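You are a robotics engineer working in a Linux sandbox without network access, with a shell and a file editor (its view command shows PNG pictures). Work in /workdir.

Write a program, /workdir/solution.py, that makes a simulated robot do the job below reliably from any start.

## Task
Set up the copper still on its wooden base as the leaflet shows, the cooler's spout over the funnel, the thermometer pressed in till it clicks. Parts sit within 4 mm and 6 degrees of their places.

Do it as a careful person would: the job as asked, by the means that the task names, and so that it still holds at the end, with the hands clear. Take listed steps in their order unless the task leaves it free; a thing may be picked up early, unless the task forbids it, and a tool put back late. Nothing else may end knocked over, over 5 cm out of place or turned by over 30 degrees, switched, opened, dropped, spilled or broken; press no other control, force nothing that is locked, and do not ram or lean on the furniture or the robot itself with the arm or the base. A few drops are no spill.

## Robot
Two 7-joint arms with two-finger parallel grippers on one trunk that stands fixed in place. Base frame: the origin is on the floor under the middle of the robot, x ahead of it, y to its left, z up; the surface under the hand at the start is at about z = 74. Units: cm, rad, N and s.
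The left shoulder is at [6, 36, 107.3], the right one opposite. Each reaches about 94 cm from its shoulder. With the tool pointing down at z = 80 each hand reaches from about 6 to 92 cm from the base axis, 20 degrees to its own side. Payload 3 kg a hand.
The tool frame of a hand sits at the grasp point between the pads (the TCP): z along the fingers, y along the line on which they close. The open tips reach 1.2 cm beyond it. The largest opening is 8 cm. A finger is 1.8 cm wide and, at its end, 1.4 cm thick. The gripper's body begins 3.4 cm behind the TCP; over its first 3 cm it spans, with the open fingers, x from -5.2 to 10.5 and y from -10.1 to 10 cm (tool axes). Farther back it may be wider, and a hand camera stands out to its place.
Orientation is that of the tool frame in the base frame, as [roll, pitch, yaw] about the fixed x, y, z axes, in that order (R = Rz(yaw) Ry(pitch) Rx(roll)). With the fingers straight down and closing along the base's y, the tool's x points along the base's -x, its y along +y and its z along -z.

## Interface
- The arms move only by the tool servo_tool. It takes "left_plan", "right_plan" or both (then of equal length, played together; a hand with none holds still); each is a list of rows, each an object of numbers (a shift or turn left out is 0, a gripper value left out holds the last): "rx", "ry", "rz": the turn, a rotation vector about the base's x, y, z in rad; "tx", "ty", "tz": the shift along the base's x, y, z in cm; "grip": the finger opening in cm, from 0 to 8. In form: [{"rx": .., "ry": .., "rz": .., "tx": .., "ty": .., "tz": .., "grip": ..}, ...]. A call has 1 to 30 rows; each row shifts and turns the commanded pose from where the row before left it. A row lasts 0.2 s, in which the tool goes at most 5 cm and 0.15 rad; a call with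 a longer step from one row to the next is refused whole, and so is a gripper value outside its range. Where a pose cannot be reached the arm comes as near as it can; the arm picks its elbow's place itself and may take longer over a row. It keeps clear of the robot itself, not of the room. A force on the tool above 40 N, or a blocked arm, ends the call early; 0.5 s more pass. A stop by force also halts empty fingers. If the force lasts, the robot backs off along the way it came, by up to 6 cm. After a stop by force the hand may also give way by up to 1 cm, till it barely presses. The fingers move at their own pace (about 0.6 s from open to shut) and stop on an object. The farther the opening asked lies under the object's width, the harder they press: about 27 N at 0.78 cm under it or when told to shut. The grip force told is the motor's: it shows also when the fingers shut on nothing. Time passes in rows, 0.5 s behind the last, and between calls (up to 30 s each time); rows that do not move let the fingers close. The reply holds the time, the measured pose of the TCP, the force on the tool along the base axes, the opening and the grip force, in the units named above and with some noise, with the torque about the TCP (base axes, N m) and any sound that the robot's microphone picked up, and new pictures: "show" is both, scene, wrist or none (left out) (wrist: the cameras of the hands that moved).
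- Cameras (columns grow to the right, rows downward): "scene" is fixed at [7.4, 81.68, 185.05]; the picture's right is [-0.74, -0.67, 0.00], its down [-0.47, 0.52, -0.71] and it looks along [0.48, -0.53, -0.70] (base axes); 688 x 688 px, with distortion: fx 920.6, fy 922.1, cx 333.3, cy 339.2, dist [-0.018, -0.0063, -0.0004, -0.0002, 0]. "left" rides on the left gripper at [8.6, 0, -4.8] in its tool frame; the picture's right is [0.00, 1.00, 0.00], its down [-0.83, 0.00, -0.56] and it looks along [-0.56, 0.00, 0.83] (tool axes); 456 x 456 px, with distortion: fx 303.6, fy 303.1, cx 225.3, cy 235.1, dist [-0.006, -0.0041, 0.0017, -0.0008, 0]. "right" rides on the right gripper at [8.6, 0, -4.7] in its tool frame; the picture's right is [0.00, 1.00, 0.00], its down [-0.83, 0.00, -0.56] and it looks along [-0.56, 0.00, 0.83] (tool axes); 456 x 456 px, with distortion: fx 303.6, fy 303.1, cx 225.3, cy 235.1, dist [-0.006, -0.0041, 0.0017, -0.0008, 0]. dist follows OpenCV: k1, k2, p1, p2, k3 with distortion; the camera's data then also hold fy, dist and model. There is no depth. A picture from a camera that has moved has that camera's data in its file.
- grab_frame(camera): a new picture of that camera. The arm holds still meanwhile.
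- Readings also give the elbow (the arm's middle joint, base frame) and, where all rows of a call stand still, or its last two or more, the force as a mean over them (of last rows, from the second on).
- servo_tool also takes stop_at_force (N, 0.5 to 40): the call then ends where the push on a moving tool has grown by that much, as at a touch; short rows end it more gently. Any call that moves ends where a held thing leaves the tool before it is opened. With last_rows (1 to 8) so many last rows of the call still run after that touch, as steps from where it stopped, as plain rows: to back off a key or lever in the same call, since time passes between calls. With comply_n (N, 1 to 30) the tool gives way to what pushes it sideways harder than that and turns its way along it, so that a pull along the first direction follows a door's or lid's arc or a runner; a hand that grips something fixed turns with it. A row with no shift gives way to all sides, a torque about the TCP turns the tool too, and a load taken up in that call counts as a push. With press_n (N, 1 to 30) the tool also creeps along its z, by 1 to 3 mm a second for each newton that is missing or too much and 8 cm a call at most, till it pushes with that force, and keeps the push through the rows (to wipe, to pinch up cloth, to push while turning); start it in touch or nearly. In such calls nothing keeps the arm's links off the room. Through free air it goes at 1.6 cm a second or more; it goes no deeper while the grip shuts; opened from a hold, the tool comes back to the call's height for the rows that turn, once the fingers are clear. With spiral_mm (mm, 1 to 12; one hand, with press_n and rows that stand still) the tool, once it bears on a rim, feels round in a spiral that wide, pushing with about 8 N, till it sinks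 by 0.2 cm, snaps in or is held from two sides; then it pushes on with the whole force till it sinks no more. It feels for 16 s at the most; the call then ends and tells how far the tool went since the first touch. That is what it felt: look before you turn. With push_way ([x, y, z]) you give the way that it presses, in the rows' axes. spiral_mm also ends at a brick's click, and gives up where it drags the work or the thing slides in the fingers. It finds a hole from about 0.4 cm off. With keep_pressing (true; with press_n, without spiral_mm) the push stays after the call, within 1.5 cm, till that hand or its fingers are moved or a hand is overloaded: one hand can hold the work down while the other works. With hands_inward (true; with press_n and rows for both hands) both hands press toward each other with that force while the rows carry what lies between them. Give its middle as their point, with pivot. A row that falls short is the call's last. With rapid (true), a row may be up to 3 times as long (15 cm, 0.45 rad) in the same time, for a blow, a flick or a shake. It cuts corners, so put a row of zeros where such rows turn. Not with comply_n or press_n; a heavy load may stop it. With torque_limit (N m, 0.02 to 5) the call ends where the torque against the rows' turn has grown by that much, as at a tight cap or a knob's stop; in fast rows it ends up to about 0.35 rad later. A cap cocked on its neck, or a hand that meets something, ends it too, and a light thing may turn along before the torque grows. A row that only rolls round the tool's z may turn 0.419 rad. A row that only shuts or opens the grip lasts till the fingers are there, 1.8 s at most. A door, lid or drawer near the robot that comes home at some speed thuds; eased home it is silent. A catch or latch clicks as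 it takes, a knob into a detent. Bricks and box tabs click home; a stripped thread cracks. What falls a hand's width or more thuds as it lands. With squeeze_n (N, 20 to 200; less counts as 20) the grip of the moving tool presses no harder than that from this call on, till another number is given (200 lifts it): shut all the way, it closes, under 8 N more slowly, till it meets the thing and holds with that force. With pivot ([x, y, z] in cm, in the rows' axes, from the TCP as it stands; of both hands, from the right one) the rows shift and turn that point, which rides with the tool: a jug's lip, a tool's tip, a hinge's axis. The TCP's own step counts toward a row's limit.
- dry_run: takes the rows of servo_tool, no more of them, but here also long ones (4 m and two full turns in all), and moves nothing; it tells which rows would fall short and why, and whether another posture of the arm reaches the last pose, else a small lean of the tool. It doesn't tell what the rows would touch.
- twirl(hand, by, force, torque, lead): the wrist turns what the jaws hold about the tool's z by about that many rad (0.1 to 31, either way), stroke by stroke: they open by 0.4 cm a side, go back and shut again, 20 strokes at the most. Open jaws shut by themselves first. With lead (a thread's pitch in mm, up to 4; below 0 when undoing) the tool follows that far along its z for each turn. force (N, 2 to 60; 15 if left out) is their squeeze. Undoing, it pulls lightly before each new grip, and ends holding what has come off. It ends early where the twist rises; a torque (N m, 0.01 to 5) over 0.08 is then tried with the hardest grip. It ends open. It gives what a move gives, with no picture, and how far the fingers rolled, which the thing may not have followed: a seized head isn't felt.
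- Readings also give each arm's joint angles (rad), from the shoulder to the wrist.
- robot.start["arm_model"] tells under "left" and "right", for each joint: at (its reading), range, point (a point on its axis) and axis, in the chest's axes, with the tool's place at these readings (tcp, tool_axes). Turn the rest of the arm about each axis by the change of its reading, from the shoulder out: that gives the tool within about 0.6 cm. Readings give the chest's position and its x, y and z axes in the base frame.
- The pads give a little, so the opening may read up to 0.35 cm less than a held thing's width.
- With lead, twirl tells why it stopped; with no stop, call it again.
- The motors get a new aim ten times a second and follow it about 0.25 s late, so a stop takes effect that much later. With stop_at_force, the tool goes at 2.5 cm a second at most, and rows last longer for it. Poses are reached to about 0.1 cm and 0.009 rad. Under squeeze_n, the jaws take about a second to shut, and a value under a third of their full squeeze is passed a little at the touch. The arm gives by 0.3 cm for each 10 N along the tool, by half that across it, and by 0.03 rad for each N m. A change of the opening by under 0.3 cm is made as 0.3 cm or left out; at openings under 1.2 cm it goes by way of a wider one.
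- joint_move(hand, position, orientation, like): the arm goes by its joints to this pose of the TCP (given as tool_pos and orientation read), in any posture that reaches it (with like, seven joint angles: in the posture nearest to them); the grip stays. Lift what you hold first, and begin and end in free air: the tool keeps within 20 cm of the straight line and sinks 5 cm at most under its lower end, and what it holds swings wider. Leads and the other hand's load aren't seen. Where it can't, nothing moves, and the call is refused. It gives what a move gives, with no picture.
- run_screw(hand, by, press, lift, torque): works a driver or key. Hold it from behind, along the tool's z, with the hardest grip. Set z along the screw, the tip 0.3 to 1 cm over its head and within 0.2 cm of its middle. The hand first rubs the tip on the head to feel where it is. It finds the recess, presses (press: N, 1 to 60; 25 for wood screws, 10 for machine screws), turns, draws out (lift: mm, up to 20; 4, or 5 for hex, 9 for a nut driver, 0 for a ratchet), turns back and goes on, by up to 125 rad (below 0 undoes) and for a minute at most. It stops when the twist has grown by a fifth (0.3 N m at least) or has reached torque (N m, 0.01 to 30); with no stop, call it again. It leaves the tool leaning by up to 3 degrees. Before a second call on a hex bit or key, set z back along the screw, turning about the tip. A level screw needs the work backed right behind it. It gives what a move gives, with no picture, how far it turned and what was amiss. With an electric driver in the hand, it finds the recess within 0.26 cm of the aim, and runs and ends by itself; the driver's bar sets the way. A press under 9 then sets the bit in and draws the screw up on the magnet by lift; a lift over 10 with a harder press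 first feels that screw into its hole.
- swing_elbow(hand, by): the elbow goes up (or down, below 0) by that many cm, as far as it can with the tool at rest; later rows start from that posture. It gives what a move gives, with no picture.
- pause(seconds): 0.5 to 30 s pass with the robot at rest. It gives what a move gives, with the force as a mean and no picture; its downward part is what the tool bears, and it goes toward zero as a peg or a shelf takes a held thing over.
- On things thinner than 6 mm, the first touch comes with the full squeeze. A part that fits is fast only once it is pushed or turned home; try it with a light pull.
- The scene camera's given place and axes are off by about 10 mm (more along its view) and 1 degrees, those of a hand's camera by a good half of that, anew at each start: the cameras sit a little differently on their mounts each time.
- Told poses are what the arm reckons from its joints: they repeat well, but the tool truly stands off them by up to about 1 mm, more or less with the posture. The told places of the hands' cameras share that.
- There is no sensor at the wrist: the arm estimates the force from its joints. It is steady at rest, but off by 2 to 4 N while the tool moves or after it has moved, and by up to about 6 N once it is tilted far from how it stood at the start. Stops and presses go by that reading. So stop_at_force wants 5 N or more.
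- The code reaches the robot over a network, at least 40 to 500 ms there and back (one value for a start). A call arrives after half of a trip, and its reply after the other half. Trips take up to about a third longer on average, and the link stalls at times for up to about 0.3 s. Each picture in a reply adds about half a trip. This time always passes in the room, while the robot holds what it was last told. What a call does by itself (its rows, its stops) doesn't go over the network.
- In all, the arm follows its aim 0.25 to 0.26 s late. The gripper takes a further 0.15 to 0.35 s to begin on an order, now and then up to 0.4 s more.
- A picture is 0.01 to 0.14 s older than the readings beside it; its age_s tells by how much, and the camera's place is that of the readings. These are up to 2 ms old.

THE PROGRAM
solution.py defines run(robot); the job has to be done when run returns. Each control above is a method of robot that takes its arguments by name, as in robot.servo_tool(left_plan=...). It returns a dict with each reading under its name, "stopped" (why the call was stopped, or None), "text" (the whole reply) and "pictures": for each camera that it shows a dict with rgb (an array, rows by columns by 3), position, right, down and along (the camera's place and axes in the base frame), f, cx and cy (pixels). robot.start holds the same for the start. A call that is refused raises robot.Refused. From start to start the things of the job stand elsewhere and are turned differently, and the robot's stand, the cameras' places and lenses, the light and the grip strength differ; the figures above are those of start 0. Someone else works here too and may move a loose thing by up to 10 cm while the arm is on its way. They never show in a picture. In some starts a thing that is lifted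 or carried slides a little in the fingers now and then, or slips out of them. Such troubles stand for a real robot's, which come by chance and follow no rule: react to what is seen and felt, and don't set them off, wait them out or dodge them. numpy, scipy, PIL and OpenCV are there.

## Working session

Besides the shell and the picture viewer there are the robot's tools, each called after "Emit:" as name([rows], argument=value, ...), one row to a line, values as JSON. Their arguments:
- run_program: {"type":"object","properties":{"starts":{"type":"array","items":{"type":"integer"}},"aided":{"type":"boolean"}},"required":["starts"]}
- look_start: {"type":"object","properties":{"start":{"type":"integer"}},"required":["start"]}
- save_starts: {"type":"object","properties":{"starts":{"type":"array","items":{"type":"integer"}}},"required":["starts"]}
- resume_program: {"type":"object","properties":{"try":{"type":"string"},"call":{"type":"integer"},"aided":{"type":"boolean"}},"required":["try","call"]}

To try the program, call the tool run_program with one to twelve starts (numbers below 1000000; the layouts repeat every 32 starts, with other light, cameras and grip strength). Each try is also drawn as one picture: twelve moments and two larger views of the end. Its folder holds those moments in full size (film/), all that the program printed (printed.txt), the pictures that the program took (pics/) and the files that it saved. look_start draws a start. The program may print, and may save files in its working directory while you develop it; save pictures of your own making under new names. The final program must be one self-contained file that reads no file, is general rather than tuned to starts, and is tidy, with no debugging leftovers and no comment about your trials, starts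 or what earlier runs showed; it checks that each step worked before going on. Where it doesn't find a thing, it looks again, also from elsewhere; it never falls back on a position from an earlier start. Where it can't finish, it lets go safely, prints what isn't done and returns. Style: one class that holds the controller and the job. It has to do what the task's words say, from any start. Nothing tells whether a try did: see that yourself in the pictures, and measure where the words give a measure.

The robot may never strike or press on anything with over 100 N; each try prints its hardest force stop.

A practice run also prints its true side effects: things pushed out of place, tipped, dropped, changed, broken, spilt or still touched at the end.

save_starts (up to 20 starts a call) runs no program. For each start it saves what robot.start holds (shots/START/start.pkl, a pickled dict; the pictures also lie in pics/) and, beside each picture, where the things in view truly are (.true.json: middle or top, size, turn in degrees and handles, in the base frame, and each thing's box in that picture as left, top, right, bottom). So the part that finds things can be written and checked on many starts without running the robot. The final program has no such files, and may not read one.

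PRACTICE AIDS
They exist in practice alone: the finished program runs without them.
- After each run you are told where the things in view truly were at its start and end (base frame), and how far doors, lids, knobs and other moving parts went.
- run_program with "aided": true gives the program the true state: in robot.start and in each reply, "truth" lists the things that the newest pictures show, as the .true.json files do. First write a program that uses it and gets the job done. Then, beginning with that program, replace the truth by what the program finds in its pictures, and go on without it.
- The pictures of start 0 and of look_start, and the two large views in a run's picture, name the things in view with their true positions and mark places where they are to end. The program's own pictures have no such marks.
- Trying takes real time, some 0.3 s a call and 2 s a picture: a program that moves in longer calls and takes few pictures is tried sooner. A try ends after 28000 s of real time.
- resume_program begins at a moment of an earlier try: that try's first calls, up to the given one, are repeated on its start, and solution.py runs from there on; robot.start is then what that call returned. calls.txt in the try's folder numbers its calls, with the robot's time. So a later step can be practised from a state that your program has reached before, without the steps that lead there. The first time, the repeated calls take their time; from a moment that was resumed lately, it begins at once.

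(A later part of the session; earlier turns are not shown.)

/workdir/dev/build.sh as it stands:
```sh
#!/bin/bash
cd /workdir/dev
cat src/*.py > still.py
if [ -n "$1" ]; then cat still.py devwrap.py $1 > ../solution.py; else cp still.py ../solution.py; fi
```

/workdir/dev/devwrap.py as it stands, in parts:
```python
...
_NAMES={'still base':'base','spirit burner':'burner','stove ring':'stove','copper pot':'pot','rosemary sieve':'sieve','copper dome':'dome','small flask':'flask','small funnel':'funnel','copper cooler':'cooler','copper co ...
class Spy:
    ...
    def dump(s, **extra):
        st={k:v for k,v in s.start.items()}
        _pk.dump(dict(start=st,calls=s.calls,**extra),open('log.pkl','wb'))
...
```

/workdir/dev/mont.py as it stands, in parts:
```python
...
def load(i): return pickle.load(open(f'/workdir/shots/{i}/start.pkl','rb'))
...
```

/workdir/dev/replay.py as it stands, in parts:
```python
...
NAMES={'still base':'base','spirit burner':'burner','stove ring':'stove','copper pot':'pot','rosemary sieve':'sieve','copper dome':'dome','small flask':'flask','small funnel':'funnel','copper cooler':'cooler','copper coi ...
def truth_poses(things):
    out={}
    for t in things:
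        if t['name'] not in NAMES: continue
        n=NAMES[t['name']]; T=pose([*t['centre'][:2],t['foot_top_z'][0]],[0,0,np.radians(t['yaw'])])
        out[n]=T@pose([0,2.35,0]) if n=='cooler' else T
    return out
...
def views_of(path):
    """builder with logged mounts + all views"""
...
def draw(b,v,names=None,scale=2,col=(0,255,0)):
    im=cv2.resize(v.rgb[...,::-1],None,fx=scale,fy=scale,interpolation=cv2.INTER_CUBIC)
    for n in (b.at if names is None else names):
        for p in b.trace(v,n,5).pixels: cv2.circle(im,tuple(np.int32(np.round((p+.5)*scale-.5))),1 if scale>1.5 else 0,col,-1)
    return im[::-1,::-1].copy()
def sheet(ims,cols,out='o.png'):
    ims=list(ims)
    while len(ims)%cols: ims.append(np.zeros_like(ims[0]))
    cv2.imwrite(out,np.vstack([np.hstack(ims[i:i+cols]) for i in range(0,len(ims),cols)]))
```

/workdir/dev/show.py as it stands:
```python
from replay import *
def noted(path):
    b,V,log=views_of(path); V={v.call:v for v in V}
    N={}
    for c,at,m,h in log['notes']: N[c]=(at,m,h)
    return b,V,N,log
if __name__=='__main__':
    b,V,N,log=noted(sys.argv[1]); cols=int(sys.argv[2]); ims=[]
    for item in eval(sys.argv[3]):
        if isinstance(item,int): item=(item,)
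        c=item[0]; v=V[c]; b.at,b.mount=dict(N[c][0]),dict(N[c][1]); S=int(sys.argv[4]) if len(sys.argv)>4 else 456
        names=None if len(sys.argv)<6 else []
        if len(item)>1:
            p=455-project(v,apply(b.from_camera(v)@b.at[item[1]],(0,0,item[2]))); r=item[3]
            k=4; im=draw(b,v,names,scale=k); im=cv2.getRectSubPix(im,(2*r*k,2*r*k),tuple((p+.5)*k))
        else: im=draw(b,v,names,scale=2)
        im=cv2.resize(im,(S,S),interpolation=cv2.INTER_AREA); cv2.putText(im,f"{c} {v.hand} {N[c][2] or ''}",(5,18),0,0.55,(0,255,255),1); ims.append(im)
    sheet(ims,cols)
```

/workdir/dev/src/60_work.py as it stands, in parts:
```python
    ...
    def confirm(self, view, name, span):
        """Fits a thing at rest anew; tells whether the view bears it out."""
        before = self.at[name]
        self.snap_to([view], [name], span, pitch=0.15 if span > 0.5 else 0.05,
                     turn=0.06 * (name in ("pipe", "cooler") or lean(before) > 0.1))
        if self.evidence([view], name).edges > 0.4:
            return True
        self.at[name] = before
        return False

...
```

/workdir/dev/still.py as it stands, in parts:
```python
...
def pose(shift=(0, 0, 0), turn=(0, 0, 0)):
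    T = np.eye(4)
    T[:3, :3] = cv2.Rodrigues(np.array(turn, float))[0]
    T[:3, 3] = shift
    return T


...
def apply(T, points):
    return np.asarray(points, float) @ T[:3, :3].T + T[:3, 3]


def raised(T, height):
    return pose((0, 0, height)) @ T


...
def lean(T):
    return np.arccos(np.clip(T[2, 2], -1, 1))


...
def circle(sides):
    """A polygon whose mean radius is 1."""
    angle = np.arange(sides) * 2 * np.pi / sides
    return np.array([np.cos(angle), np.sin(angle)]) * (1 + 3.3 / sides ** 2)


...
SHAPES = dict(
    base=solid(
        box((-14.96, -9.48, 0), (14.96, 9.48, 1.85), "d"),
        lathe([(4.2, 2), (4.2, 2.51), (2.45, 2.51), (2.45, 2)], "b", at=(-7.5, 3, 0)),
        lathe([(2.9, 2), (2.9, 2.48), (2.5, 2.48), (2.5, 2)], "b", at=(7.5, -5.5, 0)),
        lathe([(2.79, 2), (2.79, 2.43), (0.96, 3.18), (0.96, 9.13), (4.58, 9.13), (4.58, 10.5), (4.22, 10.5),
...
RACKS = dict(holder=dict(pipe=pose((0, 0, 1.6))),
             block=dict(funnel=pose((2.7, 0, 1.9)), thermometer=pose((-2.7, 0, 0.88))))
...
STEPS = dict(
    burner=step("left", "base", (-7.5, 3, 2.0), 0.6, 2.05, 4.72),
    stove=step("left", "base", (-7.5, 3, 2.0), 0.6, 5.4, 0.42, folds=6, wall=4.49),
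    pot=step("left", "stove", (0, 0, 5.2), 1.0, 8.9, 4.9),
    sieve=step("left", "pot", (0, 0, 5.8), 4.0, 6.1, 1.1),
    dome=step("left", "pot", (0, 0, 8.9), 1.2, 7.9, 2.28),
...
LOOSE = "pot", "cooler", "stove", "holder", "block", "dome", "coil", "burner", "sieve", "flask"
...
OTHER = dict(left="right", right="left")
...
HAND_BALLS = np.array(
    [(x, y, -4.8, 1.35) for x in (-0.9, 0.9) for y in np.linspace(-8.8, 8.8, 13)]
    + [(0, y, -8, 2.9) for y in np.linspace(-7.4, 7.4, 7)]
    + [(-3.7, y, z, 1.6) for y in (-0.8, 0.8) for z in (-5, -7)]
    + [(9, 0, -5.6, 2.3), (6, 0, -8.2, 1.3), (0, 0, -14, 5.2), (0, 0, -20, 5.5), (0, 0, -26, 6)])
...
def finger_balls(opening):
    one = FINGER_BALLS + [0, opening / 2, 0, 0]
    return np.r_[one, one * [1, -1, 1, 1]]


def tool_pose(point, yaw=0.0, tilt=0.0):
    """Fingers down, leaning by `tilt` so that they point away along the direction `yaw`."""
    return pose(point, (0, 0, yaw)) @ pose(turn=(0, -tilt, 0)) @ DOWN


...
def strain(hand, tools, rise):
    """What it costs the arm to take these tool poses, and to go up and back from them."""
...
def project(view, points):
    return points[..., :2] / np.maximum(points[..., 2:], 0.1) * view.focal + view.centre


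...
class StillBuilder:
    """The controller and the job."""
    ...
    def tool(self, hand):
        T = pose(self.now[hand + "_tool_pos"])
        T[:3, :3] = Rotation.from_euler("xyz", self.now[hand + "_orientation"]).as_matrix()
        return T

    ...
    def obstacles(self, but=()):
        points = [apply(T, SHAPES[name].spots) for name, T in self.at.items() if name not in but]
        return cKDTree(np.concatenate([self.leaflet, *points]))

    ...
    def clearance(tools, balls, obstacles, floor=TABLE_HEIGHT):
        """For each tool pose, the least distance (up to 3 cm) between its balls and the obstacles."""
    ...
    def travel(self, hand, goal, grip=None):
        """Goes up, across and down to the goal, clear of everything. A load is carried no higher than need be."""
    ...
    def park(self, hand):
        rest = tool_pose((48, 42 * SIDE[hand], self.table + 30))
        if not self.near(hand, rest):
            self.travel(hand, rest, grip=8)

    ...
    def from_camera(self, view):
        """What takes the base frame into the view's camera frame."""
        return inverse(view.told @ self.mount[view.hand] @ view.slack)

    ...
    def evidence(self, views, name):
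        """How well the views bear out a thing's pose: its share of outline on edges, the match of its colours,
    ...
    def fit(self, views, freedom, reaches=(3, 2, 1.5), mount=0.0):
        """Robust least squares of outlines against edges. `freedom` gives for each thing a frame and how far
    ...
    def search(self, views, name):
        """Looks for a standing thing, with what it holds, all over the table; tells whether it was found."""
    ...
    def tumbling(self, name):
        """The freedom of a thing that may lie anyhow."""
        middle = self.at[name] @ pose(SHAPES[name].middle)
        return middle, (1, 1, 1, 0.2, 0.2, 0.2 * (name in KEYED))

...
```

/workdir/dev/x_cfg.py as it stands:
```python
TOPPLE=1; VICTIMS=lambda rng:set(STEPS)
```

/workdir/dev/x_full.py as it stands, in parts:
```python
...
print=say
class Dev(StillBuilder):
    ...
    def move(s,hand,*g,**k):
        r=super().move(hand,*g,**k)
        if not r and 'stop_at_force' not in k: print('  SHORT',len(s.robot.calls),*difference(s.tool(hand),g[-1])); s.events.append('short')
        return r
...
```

View /workdir/dev/o.png

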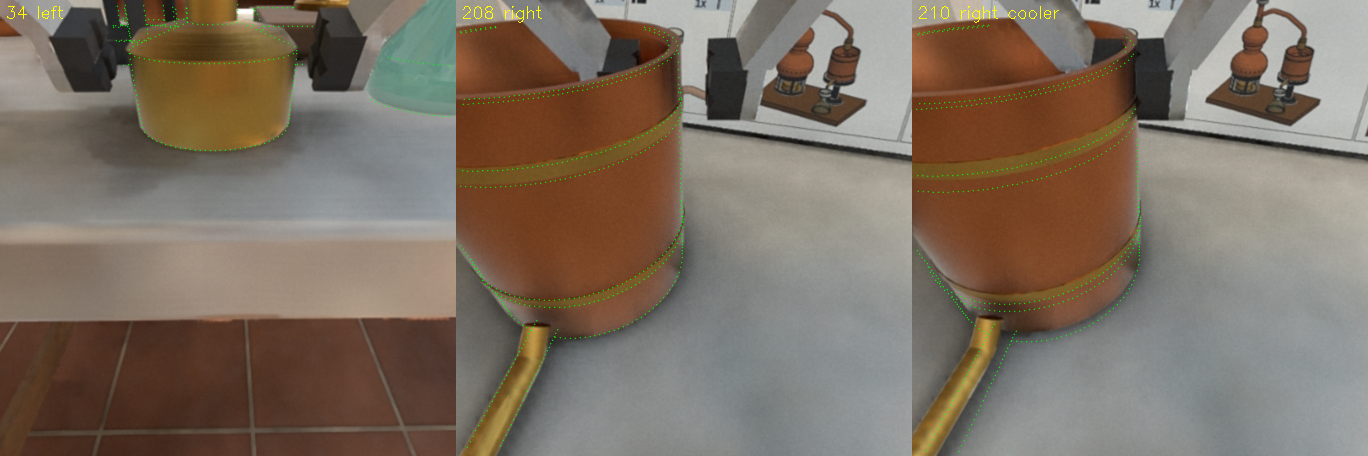

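```bash
cd /workdir/runs && cat 01[235]_start*/dev.txt 019*/dev.txt | grep "^  confirm" | grep -o " [a-z]* \[.* e0\.[0-9]* c0\.[0-9]* n[0-9]*.*" | sed -E 's/^ ([a-z]+) .* e(0\.[0-9]+) c(0\.[0-9]+) n([0-9]+)(.*)/\2 \1 c\3 n\4 \5/' | sort | head -24 | cut -c1-90; cd ../dev; sed -n '/def track/,/return view/p' src/60_work.py; cat t_track.py | head -30
```

```text
0.00 dome c0.00 n0  TRUE d[  6.9  -31.25  16.1 ] tilt0 NO
0.03 stove c0.41 n701  TRUE d[ 6.42 -2.09 -0.02] tilt0 NO
0.05 coil c0.09 n656  TRUE d[ 7.76  5.   -0.  ] tilt0 NO
0.06 coil c0.08 n984  TRUE d[ 4.97  4.85 -0.  ] tilt0 NO
0.06 pot c0.08 n289  TRUE d[  9.2  -22.18   7.2 ] tilt0 NO
0.07 cooler c0.11 n641  TRUE d[7.02 6.25 0.07] tilt0 NO
0.08 coil c0.09 n915  TRUE d[ 5.55  4.44 -0.01] tilt0 NO
0.16 flask c0.12 n176  TRUE d[-1.8  -6.85  0.04] tilt0 NO
0.19 sieve c0.59 n196  TRUE d[-3.48 -1.72  1.05] tilt84 NO
0.20 stove c0.03 n624  TRUE d[  4.34 -13.65   1.98] tilt0 NO
0.21 coil c0.03 n71  TRUE d[ 8.34  8.67 11.9 ] tilt90 NO
0.22 burner c0.41 n138  TRUE d[ 16.03 -15.08   2.08] tilt0 NO
0.24 sieve c0.57 n196  TRUE d[-3.15 -1.95  1.05] tilt84 NO
0.25 sieve c0.55 n177  TRUE d[-1.   -1.12  1.05] tilt84 NO
0.25 sieve c0.56 n177  TRUE d[-1.02 -1.13  1.05] tilt84 NO
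0.30 sieve c0.08 n134  TRUE d[-20.27  -7.92  13.06] tilt0 NO
0.32 sieve c0.02 n22  TRUE d[ 12.02 -37.49  14.05] tilt84 NO
0.41 burner c0.65 n178  TRUE d[0.16 0.05 0.08] tilt0 
0.41 burner c0.71 n233  TRUE d[0.1  0.03 0.08] tilt0 
0.41 pot c0.72 n464  TRUE d[ 0.05 -0.05  0.  ] tilt0 
0.42 burner c0.68 n208  TRUE d[ 0.13 -0.02  0.08] tilt0 
0.45 cooler c0.59 n356  TRUE d[0.04 0.12 0.05] tilt0 
0.45 funnel c0.41 n269  TRUE d[-0.08 -0.04  0.02] tilt0 
0.45 pot c0.54 n318  TRUE d[-0.09  0.06  0.  ] tilt0 
    def track(self, shoved=False):
        """Follows the held part if it has slid between the pads, or has been shoved by them as they closed."""
        held, name = self.held, self.held.name
        view = self.look(held.hand)
        start = self.at[name] = held.home if shoved else view.tool @ held.grip
        frame = view.tool @ pose(turn=(0, np.arctan2(-view.tool[2, 0], -view.tool[2, 2]), 0))
        sink = np.arange(-0.4, 1.8, 0.04)
        guesses = (0, (0, 0, 0, 0, 0, 0)), (0.02, (0, 0, sink, 0, (-0.03, 0, 0.03), 0)), (
            0.12, (np.arange(-0.9, 0.91, 0.06), 0, sink[::2], 0, np.arange(-0.32, 0.33, 0.04), 0))
        freedom = 0.03, 0.03, 0.05, 0.005, 0.01, 0.015
        if shoved:
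            guesses, freedom = [(0, (0, np.arange(-0.6, 0.61, 0.03), 0, 0, 0, 0))], (0.03, 0.1, 0.01, 0.004, 0.004, 0.02)
        trials = [(self.agreement(view) + 0.05, start)]
        for handicap, grid in guesses:
            if max(score for score, _ in trials) < 0.7 - 3 * handicap or shoved:
                self.at[name] = start
                self.scan([view], [name], frame, *grid)
                self.fit([view], {name: (frame, freedom)}, reaches=(4, 3, 2, 1.5, 1))
                trials.append((self.agreement(view) - handicap, self.at[name]))
        self.at[name] = max(trials, key=lambda trial: trial[0])[1]
        held.grip = inverse(view.tool) @ self.at[name]
        return view
from show import *
import re
for run in sys.argv[1:]:
    b,V,N,log=noted(run); txt=open(run+'/dev.txt').read()
    for block in txt.split('== ')[1:]:
        name=block.split()[0]; cs=[int(c) for c in re.findall(r'track (\d+)',block)][:7]; cf=[int(c) for c in re.findall(r'confirm (\d+)',block)]
        if len(cs)<2: continue
        home=N[cf[0]][0][name]; v=V[cf[1]]; b.held=None; b.at,b.mount=dict(N[cf[1]][0]),dict(N[cf[1]][1]); b.done=list(STEPS)[:list(STEPS).index(name)]
        b.confirm(v,name,.2)
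        b.held=Record(name=name,hand=v.hand,home=home,grip=inverse(v.tool)@home,outline=b.learn(v,name,home)); b.holding=lambda:True; out=[]; E=[]
        def err(T,c):
            t=[t for t in log['calls'][c-1][2]['truth'] if NAMES.get(t['name'])==name]
            return apply(T,(0,-2.35*(name=='cooler'),{'pipe':4.6}.get(name,SHAPES[name].faces[...,2].max()/2)))-t[0]['centre'] if t else np.full(3,np.nan)
        e0=err(home,cf[1])
        for c in cs:
            v=V[c]; b.at=dict(N[c][0]); old=b.at[name]; b.look=lambda h:v; b.track(shoved=c==cs[0])
            E.append((np.linalg.norm(err(old,c)-e0),np.linalg.norm(err(b.at[name],c)-e0),b.agreement(v),np.degrees(lean(old)),np.degrees(lean(b.at[name]))))
        E=np.array(E)
        if np.nanmax(E[:,:2])>.2 or E[:,2].min()<.5: print(run[-2:],name,'old',E[:,0],'new',E[:,1],'a',E[:,2],'lean',E[:,4].round(1))
```

```bash
cd /workdir/runs && cat 01[235]_start*/dev.txt 019*/dev.txt | grep "^  confirm" | grep -v NO | grep -o " [a-z]* \[.* e0\.[0-9]* c0\.[0-9]* n[0-9]*" | sed -E 's/^ ([a-z]+) .* e(0\.[0-9]+) c(0\.[0-9]+) n([0-9]+)(.*)/c\3 \1 e\2 n\4/' | sort | head -8 | tr '\n' ';'; cd ../dev; python3 - <<'EOF'
def rep(path,a,new,n=1):
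    s=open(path).read(); assert s.count(a)>=1,(path,a); open(path,'w').write(s.replace(a,new))
rep('src/60_work.py','''            guesses, freedom = [(0, (0, np.arange(-0.6, 0.61, 0.03), 0, 0, 0, 0))], (0.03, 0.1, 0.01, 0.004, 0.004, 0.02)
''','''            turns = np.arange(-0.15, 0.151, 0.01) if STEPS[name].folds or lean(start) > 0.1 else 0
            guesses = [(0, (0, np.arange(-0.6, 0.61, 0.03), 0, 0, 0, turns))]
            freedom = 0.03, 0.1, 0.01, 0.004, 0.004, 0.02
''')
rep('src/60_work.py','''        if self.evidence([view], name).edges > 0.4:
            return True
''','''        proof = self.evidence([view], name)
        if proof.edges * min(proof.colour / 0.2, 1) > 0.33:
            return True
''')
rep('t_track.py',"; b.holding=lambda:True","")
EOF
./build.sh; python3 t_track.py ../runs/019_start24 ../runs/015_start17
```

```text
c0.17 stove e0.72 n761;c0.19 cooler e0.79 n363;c0.19 stove e0.74 n778;c0.19 stove e0.78 n792;c0.20 coil e0.88 n102;c0.20 stove e0.77 n836;c0.21 cooler e0.75 n350;c0.21 stove e0.72 n760;24 dome old [0.06 0.13 0.03 0.04] new [0.06 0.13 0.03 0.04] a [0.87 0.5  0.49 0.49] lean [0.  0.5 0.2 0.2]
24 flask old [0.   0.1  0.05 0.04] new [0.   0.1  0.05 0.04] a [0.86 0.51 0.49 0.46] lean [0.  0.2 0.2 0.2]
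24 cooler old [0.37 0.25 0.26 0.22] new [0.12 0.1  0.08 0.15] a [0.66 0.41 0.51 0.55] lean [0.1 0.3 1.4 1. ]
24 coil old [0.01 0.09 0.08 0.04] new [0.01 0.09 0.08 0.04] a [0.82 0.55 0.54 0.35] lean [0.1 0.3 0.5 0.2]
24 pipe old [0.09 0.12 0.09 0.11] new [0.1  0.12 0.09 0.11] a [0.67 0.43 0.41 0.35] lean [0.1 0.2 0.3 0.4]
17 dome old [0.11 0.04 0.03 0.12 0.11 0.11] new [0.11 0.04 0.03 0.12 0.11 0.11] a [0.71 0.55 0.57 0.46 0.45 0.44] lean [0.  0.1 0.1 0.5 0.2 3.1]
17 flask old [0.1  0.1  0.17 0.17 0.11 0.15] new [0.1  0.1  0.17 0.16 0.11 0.15] a [0.9  0.51 0.5  0.52 0.51 0.33] lean [0.  0.3 0.2 0.3 0.3 1.2]
17 funnel old [0.14 0.17 0.14 0.17 0.21] new [0.14 0.17 0.14 0.17 0.21] a [0.06 0.38 0.4  0.4  0.37] lean [0.  0.6 0.3 1.9 0.6]
17 coil old [0.03 0.07 0.04 0.11 0.09 0.12 0.12] new [0.03 0.07 0.04 0.11 0.09 0.18 0.13] a [0.71 0.54 0.53 0.55 0.54 0.31 0.4 ] lean [0.1 0.3 0.4 0.3 0.9 2.7 3.6]
17 pipe old [0.07 0.08 0.1  0.23] new [0.08 0.08 0.1  0.24] a [0.7  0.42 0.47 0.45] lean [0.2 0.2 0.3 1. ]
```

```bash
cd /workdir/dev && ./build.sh "x_full.py x_fall.py x_cfg.py"; python3 lint.py ../solution.py
```

```text
(no output)
```

Emit:
run_program(starts=[26,27], aided=true)

```text
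start 26: the program ran to its end; ended at 1444 s after 632 calls; force stops 0; side effects: none; picture: runs/020_start26/film.png
truly, at the start (base frame, cm): still base middle [75.5, 5.8, 79.2], turned -90.0 degrees; spirit burner middle [64.4, 27.4, 75.9], turned -89.0 degrees; stove ring middle [74.2, 30.0, 77.1], turned -91.0 degrees; copper pot middle [94.3, 29.1, 78.9], turned -76.0 degrees; rosemary sieve middle [72.6, 41.6, 77.4], turned -92.0 degrees; copper dome middle [81.3, 44.2, 78.3], turned -88.0 degrees; small flask middle [58.8, 19.5, 76.3], turned -60.0 degrees; small funnel middle [61.3, 2.6, 77.3], turned -93.0 degrees; copper cooler middle [82.2, -19.2, 78.2], turned -81.0 degrees; copper coil middle [84.8, -33.9, 79.6], turned -82.0 degrees; swan neck pipe middle [64.4, -21.1, 80.2], turned -118.0 degrees; thermometer middle [61.6, 8.0, 77.1], turned -93.0 degrees; pipe holder middle [64.4, -21.1, 77.3], turned -118.0 degrees; drilled block middle [61.5, 5.3, 75.5], turned -93.0 degrees
truly, at the end (base frame, cm): still base middle [75.5, 5.8, 79.2], turned -90.0 degrees; spirit burner middle [78.5, 13.3, 77.9], turned -129.0 degrees; stove ring middle [78.5, 13.3, 79.1], turned -150.0 degrees; copper pot middle [78.6, 13.3, 86.1], turned 32.0 degrees; copper dome middle [78.5, 13.2, 94.4], turned -63.0 degrees; small flask middle [70.0, -1.6, 78.3], turned 35.0 degrees; small funnel middle [70.0, -1.6, 81.0], turned -70.0 degrees; copper cooler middle [71.3, -50.7, 78.2], turned 59.0 degrees; copper coil middle [84.8, -33.9, 79.6], turned -82.0 degrees; swan neck pipe middle [64.4, -21.1, 80.2], turned -118.0 degrees; thermometer middle [61.6, 8.0, 77.1], turned -93.0 degrees; pipe holder middle [64.4, -21.1, 77.3], turned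 -118.0 degrees
done 7 |topple |lost:burner 88deg U 0deg S |topple |lost:stove 0deg S |topple |lost:pot 0deg 0deg S |lost:sieve 85deg 85deg U 0deg S |topple |lost:dome 118deg 118deg U 0deg S |topple |lost:flask 1deg S |topple |lost:funnel 55deg S |topple |lost:cooler 0deg ? 0deg ? ? ? ? ? ? ? ? ? ? ? ? ? ? ? ? ? ? ? ? ? GIVEUP(the cooler isn't in sight) []

start 27: the program ran to its end; ended at 2040 s after 915 calls; force stops 0; side effects: none; picture: runs/020_start27/film.png
truly, at the start (base frame, cm): still base middle [73.3, 4.9, 79.2], turned -91.0 degrees; spirit burner middle [57.2, 22.1, 75.9], turned -71.0 degrees; stove ring middle [74.6, 28.2, 77.1], turned -100.0 degrees; copper pot middle [94.4, 22.3, 78.9], turned -83.0 degrees; rosemary sieve middle [61.2, 37.5, 77.4], turned -104.0 degrees; copper dome middle [71.0, 45.2, 78.3], turned -74.0 degrees; small flask middle [58.5, 7.0, 76.3], turned -84.0 degrees; small funnel middle [57.0, -8.1, 77.3], turned -104.0 degrees; copper cooler middle [87.8, -17.8, 78.2], turned -88.0 degrees; copper coil middle [81.3, -30.9, 79.6], turned -79.0 degrees; swan neck pipe middle [62.2, -28.4, 80.2], turned -103.0 degrees; thermometer middle [58.3, -2.9, 77.1], turned -104.0 degrees; pipe holder middle [62.2, -28.4, 77.3], turned -103.0 degrees; drilled block middle [57.7, -5.5, 75.5], turned -104.0 degrees
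truly, at the end (base frame, cm): still base middle [73.3, 4.9, 79.2], turned -91.0 degrees; spirit burner middle [76.4, 12.4, 77.9], turned -104.0 degrees; stove ring middle [76.5, 12.4, 79.1], turned 149.0 degrees; copper pot middle [76.6, 12.4, 86.1], turned 179.0 degrees; copper dome middle [76.6, 12.5, 94.4], turned -95.0 degrees; small flask middle [67.7, -2.4, 78.3], turned 116.0 degrees; small funnel middle [67.8, -2.4, 81.0], turned -53.0 degrees; copper cooler middle [73.7, -2.5, 87.7], turned -92.0 degrees; copper coil middle [76.1, -2.5, 89.5], turned 19.0 degrees; swan neck pipe middle [80.1, -37.6, 75.0], turned 150.0 degrees; thermometer middle [58.3, -2.9, 77.1], turned -104.0 degrees; pipe holder middle [62.2, -28.4, 77.3], turned -103.0 degrees
done 9 unconfirmed:burner search:burner:1 S |topple |lost:burner 87deg U 0deg S search:flask:1 |topple |lost:stove 0deg S |topple |lost:pot 0deg 0deg S |topple |lost:sieve 84deg 84deg U 0deg S |lost:dome 0deg S |topple |lost:dome ? ? ? 120deg 120deg U |lost:dome 120deg U 0deg S |topple |lost:flask 112deg U 0deg S |topple |lost:funnel 58deg S slid:cooler |topple |lost:cooler 0deg ? 0deg S |topple |lost:coil 90deg U 0deg S |topple |lost:pipe 97deg L slid:pipe 96deg S slid:pipe |lost:pipe 97deg L slid:pipe 97deg L slid:pipe 96deg L slid:pipe 97deg L slid:pipe 97deg L slid:pipe 97deg []
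```

```bash
cd /workdir/runs && awk '/== cooler/{p=1} p' 020_start26/dev.txt | cut -c1-150 | head -14; echo; awk '/== cooler/{p=1} /== coil/{p=0} p' 020_start27/dev.txt | grep "locate\|LOST"| cut -c1-150;  awk '/== pipe/{p=1} p' 020_start27/dev.txt | grep -v "^    seat"| cut -c1-150 | head -46
```

```text
== cooler right seat cost 0.3 w 0.38 lean 0>0 tool 14>14 [-3.35 -1.93  7.68] call 470
  confirm 472 cooler [ 84.65 -18.75   0.05] y-81.3 l0.0 d [-0.13  0.11  0.  ] e0.81 c0.30 n573 TRUE d[0.13 0.09 0.07] tilt0 
  confirm 475 cooler [ 84.75 -18.65   0.05] y-80.4 l0.0 d [ 0.1  0.1 -0. ] e0.51 c0.57 n619 TRUE d[0.23 0.16 0.07] tilt0 
  track 477 w0.36 a0.83 n600 d [0.1  0.16 0.  ] [-0.01 -0.01  2.54] TRUE d[ 0.05  0.06 -0.03] tilt0 l0
  LOST 481 w1.96 [ 68.52 -45.54   4.29] y50.3 l57.1
  locate 488 cooler [ 68.04 -42.93] 28s [ 69.35 -49.46   0.15] y65.1 l0.4 e0.85 c0.37 n1085 TRUE d[0.15 0.26 0.18] tilt0
  locate 494 cooler [ 71.4  -50.43] 38s NOT FOUND
  locate 500 cooler [ 61. -46.] 26s [ 69.37 -49.47   0.12] y68.0 l0.4 e0.81 c0.48 n908 TRUE d[0.22 0.36 0.16] tilt0
  locate 506 cooler [ 71.47 -50.33] 38s NOT FOUND
  locate 512 cooler [ 78. -46.] 32s NOT FOUND
  locate 518 cooler [ 61. -29.] 11s NOT FOUND
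  locate 524 cooler [ 78. -29.] 2s NOT FOUND
  locate 530 cooler [ 95. -46.] 29s NOT FOUND
  locate 536 cooler [ 95. -29.] 27s NOT FOUND

  LOST 587 w1.99 [ 76.45 -42.4    4.35] y72.6 l57.3
  locate 594 cooler [ 73.99 -42.97] 30s [ 78.1  -43.43   0.12] y49.4 l0.1 e0.75 c0.40 n1002 TRUE d[-0.01  0.03  0.14] tilt0
  locate 600 cooler [ 79.85 -44.94] 39s NOT FOUND
  locate 606 cooler [ 78. -46.] 37s [ 78.12 -43.44   0.11] y49.4 l0.1 e0.75 c0.27 n1136 TRUE d[-0.    0.03  0.13] tilt0
== pipe right seat cost 1.2 w 1.1 lean 0>0 tool 24>24 [-1.    0.    8.09] call 716
  confirm 718 pipe [ 62.16 -28.43   1.65] y-103.4 l0.0 d [-0.03  0.02  0.  ] e0.87 c0.67 n220 TRUE d[-0.04 -0.03  0.05] tilt0 
  confirm 721 pipe [ 62.16 -28.45   1.65] y-103.4 l0.0 d [-0.   -0.02  0.  ] e0.75 c0.67 n289 TRUE d[-0.04 -0.05  0.05] tilt0 
  track 723 w1.10 a0.85 n295 d [0.01 0.   0.01] [ 0.05  0.02 -0.12] TRUE d[-0.02 -0.03  0.06] tilt0 l0
  LOST 727 w2.69 [ 77.59 -42.46   1.4 ] y-21.2 l28.8
  locate 734 pipe [ 75.96 -41.  ] 98s [ 76.28 -44.26   1.62] y-9.8 l96.9 e0.85 c0.64 n564 TRUE d[-0.07  0.04  0.07] tilt97
  inspect 744 burn 0.00/0 stov 0.58/302 pot 0.82/142 siev 0.00/0 dome 0.67/223 flas 0.46/80 funn 0.81/164 cool 0.61/431 coil 0.60/95
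== pipe right table cost 63.9 w 1.1 lean 97>97 tool 1>2 [ 7.48 -0.59  3.15] call 746
  confirm 748 pipe [ 76.3  -44.29   1.62] y-9.7 l96.9 d [ 0.03 -0.03  0.  ] e0.76 c0.71 n178 TRUE d[-0.05  0.01  0.07] tilt97 
  confirm 751 pipe [ 76.32 -44.37   1.62] y-9.9 l96.9 d [ 0.01 -0.08  0.  ] e0.86 c0.65 n211 TRUE d[-0.02 -0.07  0.07] tilt97 
  track 753 w1.27 a0.55 n187 d [-0.1   1.13 -0.  ] [ 0.06  0.01 -8.22] TRUE d[ 0.09 -0.01  0.07] tilt97 l97
  track 756 w1.25 a0.35 n189 d [-0.04 -0.17 -0.06] [ 0.3  -0.02 -1.17] TRUE d[-0.25 -0.2   0.56] tilt96 l97
  track 759 w1.25 a0.38 n190 d [-0.07 -0.18 -0.08] [-4.21  1.62  0.15] TRUE d[-0.31 -0.38  0.11] tilt97 l92
  lowered [-0.02 -0.12 -0.42]
  locate 764 pipe [ 79.97 -42.15] 97s [ 82.38 -37.73   1.57] y153.0 l96.3 e0.84 c0.62 n558 TRUE d[-0.07 -0.01  0.06] tilt97
== pipe right seat cost 22.7 w 1.1 lean 96>0 tool 33>63 [ 7.47 -0.8   3.45] call 770
  confirm 772 pipe [ 82.4  -37.73   1.57] y153.3 l96.3 d [ 0.02 -0.01  0.  ] e0.90 c0.73 n181 TRUE d[-0.04 -0.03  0.06] tilt97 
  confirm 775 pipe [ 82.4  -37.71   1.57] y153.6 l96.3 d [0.01 0.03 0.  ] e0.76 c0.72 n160 TRUE d[-0.01 -0.01  0.06] tilt97 
  track 777 w1.27 a0.55 n166 d [-0.12 -0.79 -0.  ] [ 0.01 -0.   -5.8 ] TRUE d[0.04 0.01 0.06] tilt97 l96
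   [call 779] STOP stopped in row 3 (right hand): the held thing left the tool
  LOST 779 w0.00 [ 82.33 -31.74   8.93] y159.7 l93.1
  locate 784 pipe [ 80.79 -36.05] 71s [ 85.05 -35.8    1.59] y136.2 l96.8 e0.83 c0.64 n556 TRUE d[ 0.   -0.01  0.05] tilt97
  inspect 794 burn 0.38/8 stov 0.58/305 pot 0.82/144 siev 0.00/0 dome 0.68/222 flas 0.44/77 funn 0.78/161 cool 0.69/432 coil 0.67/95
== pipe right table cost 62.5 w 1.1 lean 97>97 tool 5>6 [ 7.47 -0.6   3.03] call 796
  confirm 798 pipe [ 85.04 -35.79   1.59] y136.1 l96.8 d [-0.01  0.01  0.  ] e0.92 c0.72 n177 TRUE d[-0.01  0.    0.05] tilt97 
  confirm 801 pipe [ 85.04 -35.83   1.59] y134.0 l96.8 d [ 0.   -0.04  0.  ] e0.60 c0.75 n210 TRUE d[-0.13  0.08  0.05] tilt97 
  track 803 w1.25 a0.50 n156 d [-0.47 -0.91 -0.  ] [-0.03  0.01 -7.37] TRUE d[-0.08  0.12  0.05] tilt96 l97
  track 806 w1.25 a0.59 n155 d [ 0.    0.03 -0.01] [-0.03 -0.01  0.23] TRUE d[-0.11  0.03  0.06] tilt97 l97
  track 809 w1.25 a0.53 n155 d [ 0.    0.03 -0.05] [-1.55  0.62  0.3 ] TRUE d[-0.1   0.08 -0.12] tilt96 l95
  lowered [ 0.06  0.03 -0.32]
  locate 814 pipe [ 80.08 -37.5 ] 85s [ 82.37 -33.56   1.58] y150.7 l96.6 e0.83 c0.64 n562 TRUE d[-0.05  0.05  0.05] tilt97
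== pipe right table cost 62.6 w 1.1 lean 97>97 tool 5>6 [ 7.47 -0.6   3.03] call 820
  confirm 822 pipe [ 82.36 -33.57   1.58] y150.6 l96.6 d [-0.01 -0.01  0.  ] e0.93 c0.73 n179 TRUE d[-0.07  0.04  0.05] tilt97 
  confirm 825 pipe [ 82.42 -33.44   1.58] y150.0 l96.6 d [0.06 0.13 0.  ] e0.64 c0.78 n211 TRUE d[-0.04  0.2   0.05] tilt97 
  track 827 w1.25 a0.63 n121 d [-0.23 -0.9   0.  ] [ 0.01 -0.01 -6.78] TRUE d[-0.06  0.13  0.05] tilt96 l97
  track 830 w1.25 a0.58 n121 TRUE d[-0.15  0.1   0.05] tilt97 l97
  track 833 w1.25 a0.37 n121 d [ 0.    0.01 -0.07] [-1.65  0.66  0.15] TRUE d[-0.09  0.   -0.14] tilt97 l95
  lowered [ 0.07 -0.04 -0.44]
  locate 838 pipe [ 80.09 -37.57] 84s [ 82.51 -33.59   1.53] y150.4 l96.3 e0.84 c0.64 n565 TRUE d[-0.03  0.03  0.03] tilt97
== pipe right table cost 62.6 w 1.1 lean 96>97 tool 5>6 [ 7.48 -0.6   3.03] call 844
  confirm 846 pipe [ 82.47 -33.6    1.53] y150.1 l96.3 d [-0.04 -0.01  0.  ] e0.91 c0.72 n180 TRUE d[-0.1   0.03  0.03] tilt97 
  confirm 849 pipe [ 82.53 -33.63   1.53] y147.5 l96.3 d [ 0.06 -0.02  0.  ] e0.57 c0.76 n209 TRUE d[-0.21  0.11  0.03] tilt97 
  track 851 w1.27 a0.62 n144 d [-0.28 -0.72 -0.  ] [-0.04  0.01 -5.66] TRUE d[-0.06  0.05  0.03] tilt97 l96
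  track 854 w1.27 a0.56 n144 d [ 0.    0.03 -0.02] [-0.08  0.01  0.24] TRUE d[-0.08 -0.03 -0.06] tilt97 l97
  track 857 w1.25 a0.61 n142 d [-0.01 -0.03 -0.07] [-1.43  0.67 -0.13] TRUE d[-0.07  0.04 -0.05] tilt96 l95
  lowered [ 0.03 -0.03 -0.37]
```

```bash
cd /workdir/dev && cat > t_loc2.py <<'EOF'
from show import *
run,name=sys.argv[1:3]; b,V,N,log=noted(run); ims=[]
for c in eval(sys.argv[3]):
    cs=sorted(k for k in V if k>=c)[:3]; views=[V[k] for k in cs]; b.at=dict(N[cs[0]][0]); b.done=[]
    t=[t for k in cs for t in log['calls'][k-1][2]['truth'] if NAMES.get(t['name'])==name][-1]
    b.at[name]=truth_poses([t])[name]; b.fit(views,{name:b.tumbling(name)},reaches=(3,2,1.5))
    print(c,[(round(e.edges,2),round(e.colour,2),e.count) for e in [b.evidence(views,name)]+[b.evidence([v],name) for v in views]])
    ims+=[cv2.resize(draw(b,v,[name]),(400,400),interpolation=cv2.INTER_AREA) for v in views]
sheet(ims,3)
EOF
python3 t_loc2.py ../runs/020_start26 cooler "[488,494]"; python3 t_loc2.py ../runs/020_start27 cooler "[594,600]" ; python3 t_loc2.py ../runs/020_start26 cooler "[488,494]" >/dev/null
```

```text
488 [(np.float64(0.84), np.float64(0.36), 1090), (np.float64(0.85), np.float64(0.48), 314), (np.float64(0.86), np.float64(0.38), 354), (np.float64(0.83), np.float64(0.23), 422)]
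494 [(np.float64(0.86), np.float64(0.21), 1220), (np.float64(0.89), np.float64(0.18), 399), (np.float64(0.84), np.float64(0.21), 406), (np.float64(0.85), np.float64(0.24), 415)]
594 [(np.float64(0.76), np.float64(0.4), 1007), (np.float64(0.78), np.float64(0.35), 332), (np.float64(0.78), np.float64(0.44), 322), (np.float64(0.71), np.float64(0.41), 353)]
600 [(np.float64(0.76), np.float64(0.22), 1183), (np.float64(0.79), np.float64(0.15), 398), (np.float64(0.74), np.float64(0.24), 390), (np.float64(0.76), np.float64(0.28), 395)]
```

View /workdir/dev/o.png

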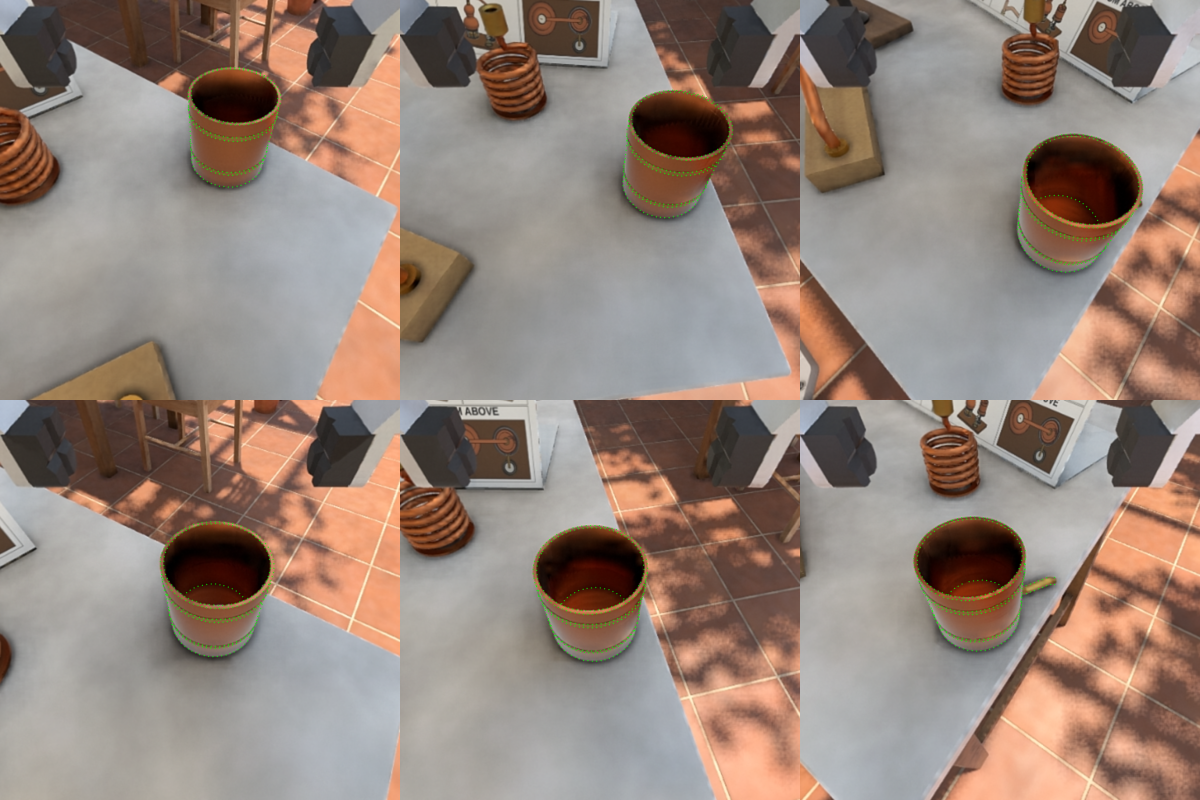

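```bash
cd /workdir/dev && cat > t_search3.py <<'EOF'
from replay import *
R=[]
for path in sys.argv[2:]:
    i=int(path.split('start')[1].strip('/')); b,V,log=views_of(path)
    AT=truth_poses([t for c in log['calls'][:30] for t in c[2].get('truth',[])])
    W=[v for v in V[:14] if abs(v.told[2,3]-74-42*.8268)<.6 and abs(v.tool[0,0]+1)<1e-3][:4]
    if len(AT)<14: print('skip',path); continue
    ev=b.evidence
    for n in LOOSE:
        for absent in (0,1):
            for views in ([W],)[0] if not absent else [[min(W,key=lambda v:abs(v.tool[1,3]-AT[n][1,3]))]]:
                b.at={k:T for k,T in AT.items() if k!=n and k not in RACKS.get(n,{})} if absent else {k:AT[k] for k in ('base',*LOOSE[:LOOSE.index(n)])}
                if absent:
                    for k in (n,*RACKS.get(n,{})): SHAPES['x'+k]=SHAPES[k]; b.at['x'+k]=AT[k]
                def spy(vs,m):
                    e=ev(vs,m)
                    if m==n: R.append((n,absent,np.linalg.norm(b.at[m][:3,3]-AT[n][:3,3])<.5,e.edges,e.colour,e.count,i))
                    return e
                b.evidence=spy; b.search(views,n)
pickle.dump(R,open(sys.argv[1],'wb'))
EOF
(python3 t_search3.py a.pkl ../runs/013_start{0,1,7} > a.txt 2>&1; python3 t_search3.py a2.pkl ../runs/015_start{10,17} ../runs/020_start26 >> a.txt 2>&1) & (python3 t_search3.py b.pkl ../runs/013_start{11,12,16} > b.txt 2>&1;  python3 t_search3.py b2.pkl ../runs/016_start{18,19,20} >> b.txt 2>&1); wait; cat a.txt b.txt; python3 - <<'EOF'
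import pickle,numpy as np
R=[r for f in('a','a2','b','b2') for r in pickle.load(open(f+'.pkl','rb'))]
for n in dict.fromkeys(r[0] for r in R):
    T={}
    for r in R:
        if r[0]==n and r[2] and not r[1]: T[r[6]]=max(T.get(r[6],(0,)),r[3:6])
    T=np.array(list(T.values())); F=sorted([r for r in R if r[0]==n and not r[2]],key=lambda r:-r[3]*min(r[4]/.2,r[5]/60,1))
    print(n,len(T),'true min',T.min(0).round(2),'false',[(round(float(r[3]),2),round(float(r[4]),2),r[5],r[1]) for r in F[:3]])
EOF
```

```text
Shell command timed out.
Tool interaction exceeded 880.0 seconds.
```

```bash

```

```text
(no output)
```

```bash
cd /workdir/dev && ps aux --sort=-rss | head -5 | cut -c1-170; free -m; ls -la *.pkl; cat a.txt b.txt
```

```text
USER       PID %CPU %MEM    VSZ   RSS TTY      STAT START   TIME COMMAND
root         1  0.3  0.3  67376 13064 ?        S<Ll 00:11   1:28 /process_api --firecracker-init --addr 0.0.0.0:2024 --max-ws-buffer-size 32768 --block-local-connections 
agent    30971  0.0  0.1   5392  4232 ?        Ss   06:56   0:00 bash /dev/fd/3
agent    30983  0.0  0.1   7112  4220 ?        R    06:56   0:00 ps aux --sort=-rss
               total        used        free      shared  buff/cache   available
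Mem:            3984         282        3799          13          52        3702
Swap:              0           0           0
-rw-r--r-- 1 agent agent    5619 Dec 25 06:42 a.pkl
-rw-r--r-- 1 agent agent    5417 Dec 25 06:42 b.pkl
-rw-r--r-- 1 agent agent   10591 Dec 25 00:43 cams.pkl
-rw-r--r-- 1 agent agent 1044197 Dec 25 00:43 cols.pkl
-rw-r--r-- 1 agent agent   47759 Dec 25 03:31 gba.pkl
-rw-r--r-- 1 agent agent     293 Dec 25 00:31 he.pkl
```

```bash
cd /workdir/dev && ulimit -v 3000000; for r in 015_start10 015_start17 020_start26 016_start18; do timeout 120 python3 t_search3.py s_$r.pkl ../runs/$r 2>&1 | tail -1; done; cat > t_s4.py <<'EOF'
import pickle,numpy as np,glob
R=[r for f in ['a.pkl','b.pkl']+glob.glob('s_*.pkl') for r in pickle.load(open(f,'rb'))]
for n in dict.fromkeys(r[0] for r in R):
    T={}
    for r in R:
        if r[0]==n and r[2] and not r[1]: T[r[6]]=max(T.get(r[6],(0,)),r[3:6])
    T=np.array(list(T.values())); F=sorted([r for r in R if r[0]==n and not r[2]],key=lambda r:-r[3]*min(r[4]/.2,r[5]/60,1))
    print(n,len(T),'true min',T.min(0).round(2),'false',[(round(float(r[3]),2),round(float(r[4]),2),r[5],r[1]) for r in F[:3]])
EOF
python3 t_s4.py
```

```text
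pot 10 true min [  0.78   0.59 234.  ] false [(0.41, 0.6, 229, 0), (0.37, 0.57, 233, 0), (0.35, 0.58, 243, 0)]
cooler 10 true min [  0.65   0.43 373.  ] false [(0.39, 0.42, 366, 0), (0.37, 0.43, 428, 0), (0.36, 0.42, 400, 0)]
stove 10 true min [5.9e-01 6.9e-01 6.9e+02] false [(0.36, 0.53, 367, 1), (0.34, 0.64, 363, 1), (0.31, 0.52, 784, 0)]
holder 10 true min [  0.71   0.78 345.  ] false [(0.56, 0.81, 397, 0), (0.56, 0.62, 398, 0), (0.53, 0.71, 430, 0)]
block 10 true min [  0.65   0.58 164.  ] false [(0.53, 0.35, 101, 0), (0.6, 0.21, 50, 1), (0.51, 0.22, 49, 1)]
dome 10 true min [  0.78   0.67 137.  ] false [(0.49, 0.56, 128, 0), (0.45, 0.51, 152, 0), (0.44, 0.56, 147, 0)]
coil 10 true min [  0.66   0.59 555.  ] false [(0.64, 0.6, 566, 0), (0.57, 0.61, 563, 0), (0.56, 0.57, 542, 0)]
burner 10 true min [  0.69   0.47 147.  ] false []
sieve 10 true min [  0.62   0.73 197.  ] false [(0.44, 0.3, 81, 1), (0.44, 0.55, 102, 1), (0.43, 0.24, 148, 1)]
flask 10 true min [  0.45   0.71 135.  ] false [(0.4, 0.0, 105, 0)]
```

```bash
cd /workdir/dev && ulimit -v 3000000; cat > t_fing.py <<'EOF'
from show import *
b,V,N,log=noted('../runs/020_start27'); ims=[]; seen=set()
for c,v in V.items():
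    w=round(np.linalg.norm((v.robot[1][1]-v.robot[2][1])[:3,3]),1)
    if v.hand=='right' and (round(w) not in seen) and round(w) in(8,3,1,0):
        seen.add(round(w)); im=cv2.resize(v.rgb[...,::-1],None,fx=3,fy=3,interpolation=cv2.INTER_CUBIC)
        for s in(-1,1):
            for x in(-.9,.9):
                for z in(-1.2,0,1.2):
                    p=project(v,apply(b.from_camera(v)@v.tool,(x,s*w/2,z))); cv2.circle(im,tuple(np.int32((p+.5)*3)),3,(0,255,0) if x>0 else (0,0,255),-1)
        im=im[::-1,::-1][:450,200:1170].copy(); cv2.putText(im,str(w),(5,20),0,.7,(0,255,255),2); ims.append(cv2.resize(im,None,fx=.7,fy=.7))
sheet(ims,2)
EOF
python3 t_fing.py
```

```text
(no output)
```

View /workdir/dev/o.png

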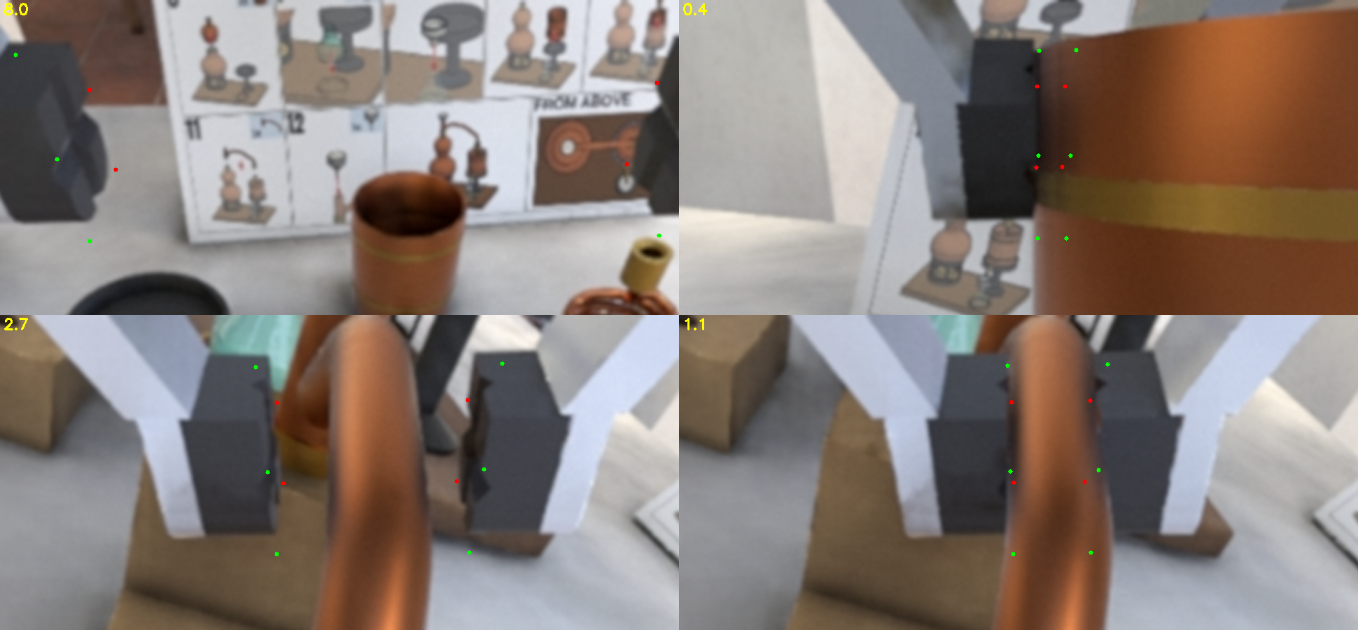

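```bash
cd /workdir/dev && cat > x_touch.py <<'EOF'
def run(robot):
    b=StillBuilder(robot); P=builtins.print
    b.at={n:pose([*t['centre'][:2],t['foot_top_z'][0]],(0,0,np.radians(t['yaw']))) for t in robot.start['truth'] for n in [_NAMES.get(t['name'])] if n}
    for h in OTHER: b.park(h)
    balls=np.r_[HAND_BALLS,finger_balls(2.7)]; ob=b.obstacles(); out=[]
    for tilt,roll in((0,0),(-.5,0),(-.8,0),(-1.,0),(-1.25,0),(.4,0),(.6,0),(.85,0),(0,.2),(0,.45)):
        C=np.array([tool_pose((x,y,74),yaw,tilt)@pose(turn=(roll,0,0)) for x in range(58,80,3) for y in range(-50,-30,2) for yaw in np.arange(-3,3.2,.3)])
        low=-(apply(C[0],balls[:,:3])[:,2]-balls[:,3]-74).min(); C=raised(C,low)
        cost=strain('right',C,8)-3*b.clearance(C,balls,ob,floor=0); T=C[cost.argmin()]
        b.travel('right',raised(T,6),grip=2.7); b.move('right',raised(T,1.2)); b.move('right',raised(T,-2),stride=.1,stop_at_force=6)
        out.append('%.2f/%.2f: model %.2f touch %.2f'%(tilt,roll,low,b.tool('right')[2,3]-74)); b.move('right',raised(T,6))
    P('; '.join(out))
EOF
./build.sh "x_full.py x_touch.py"
```

```text
(no output)
```

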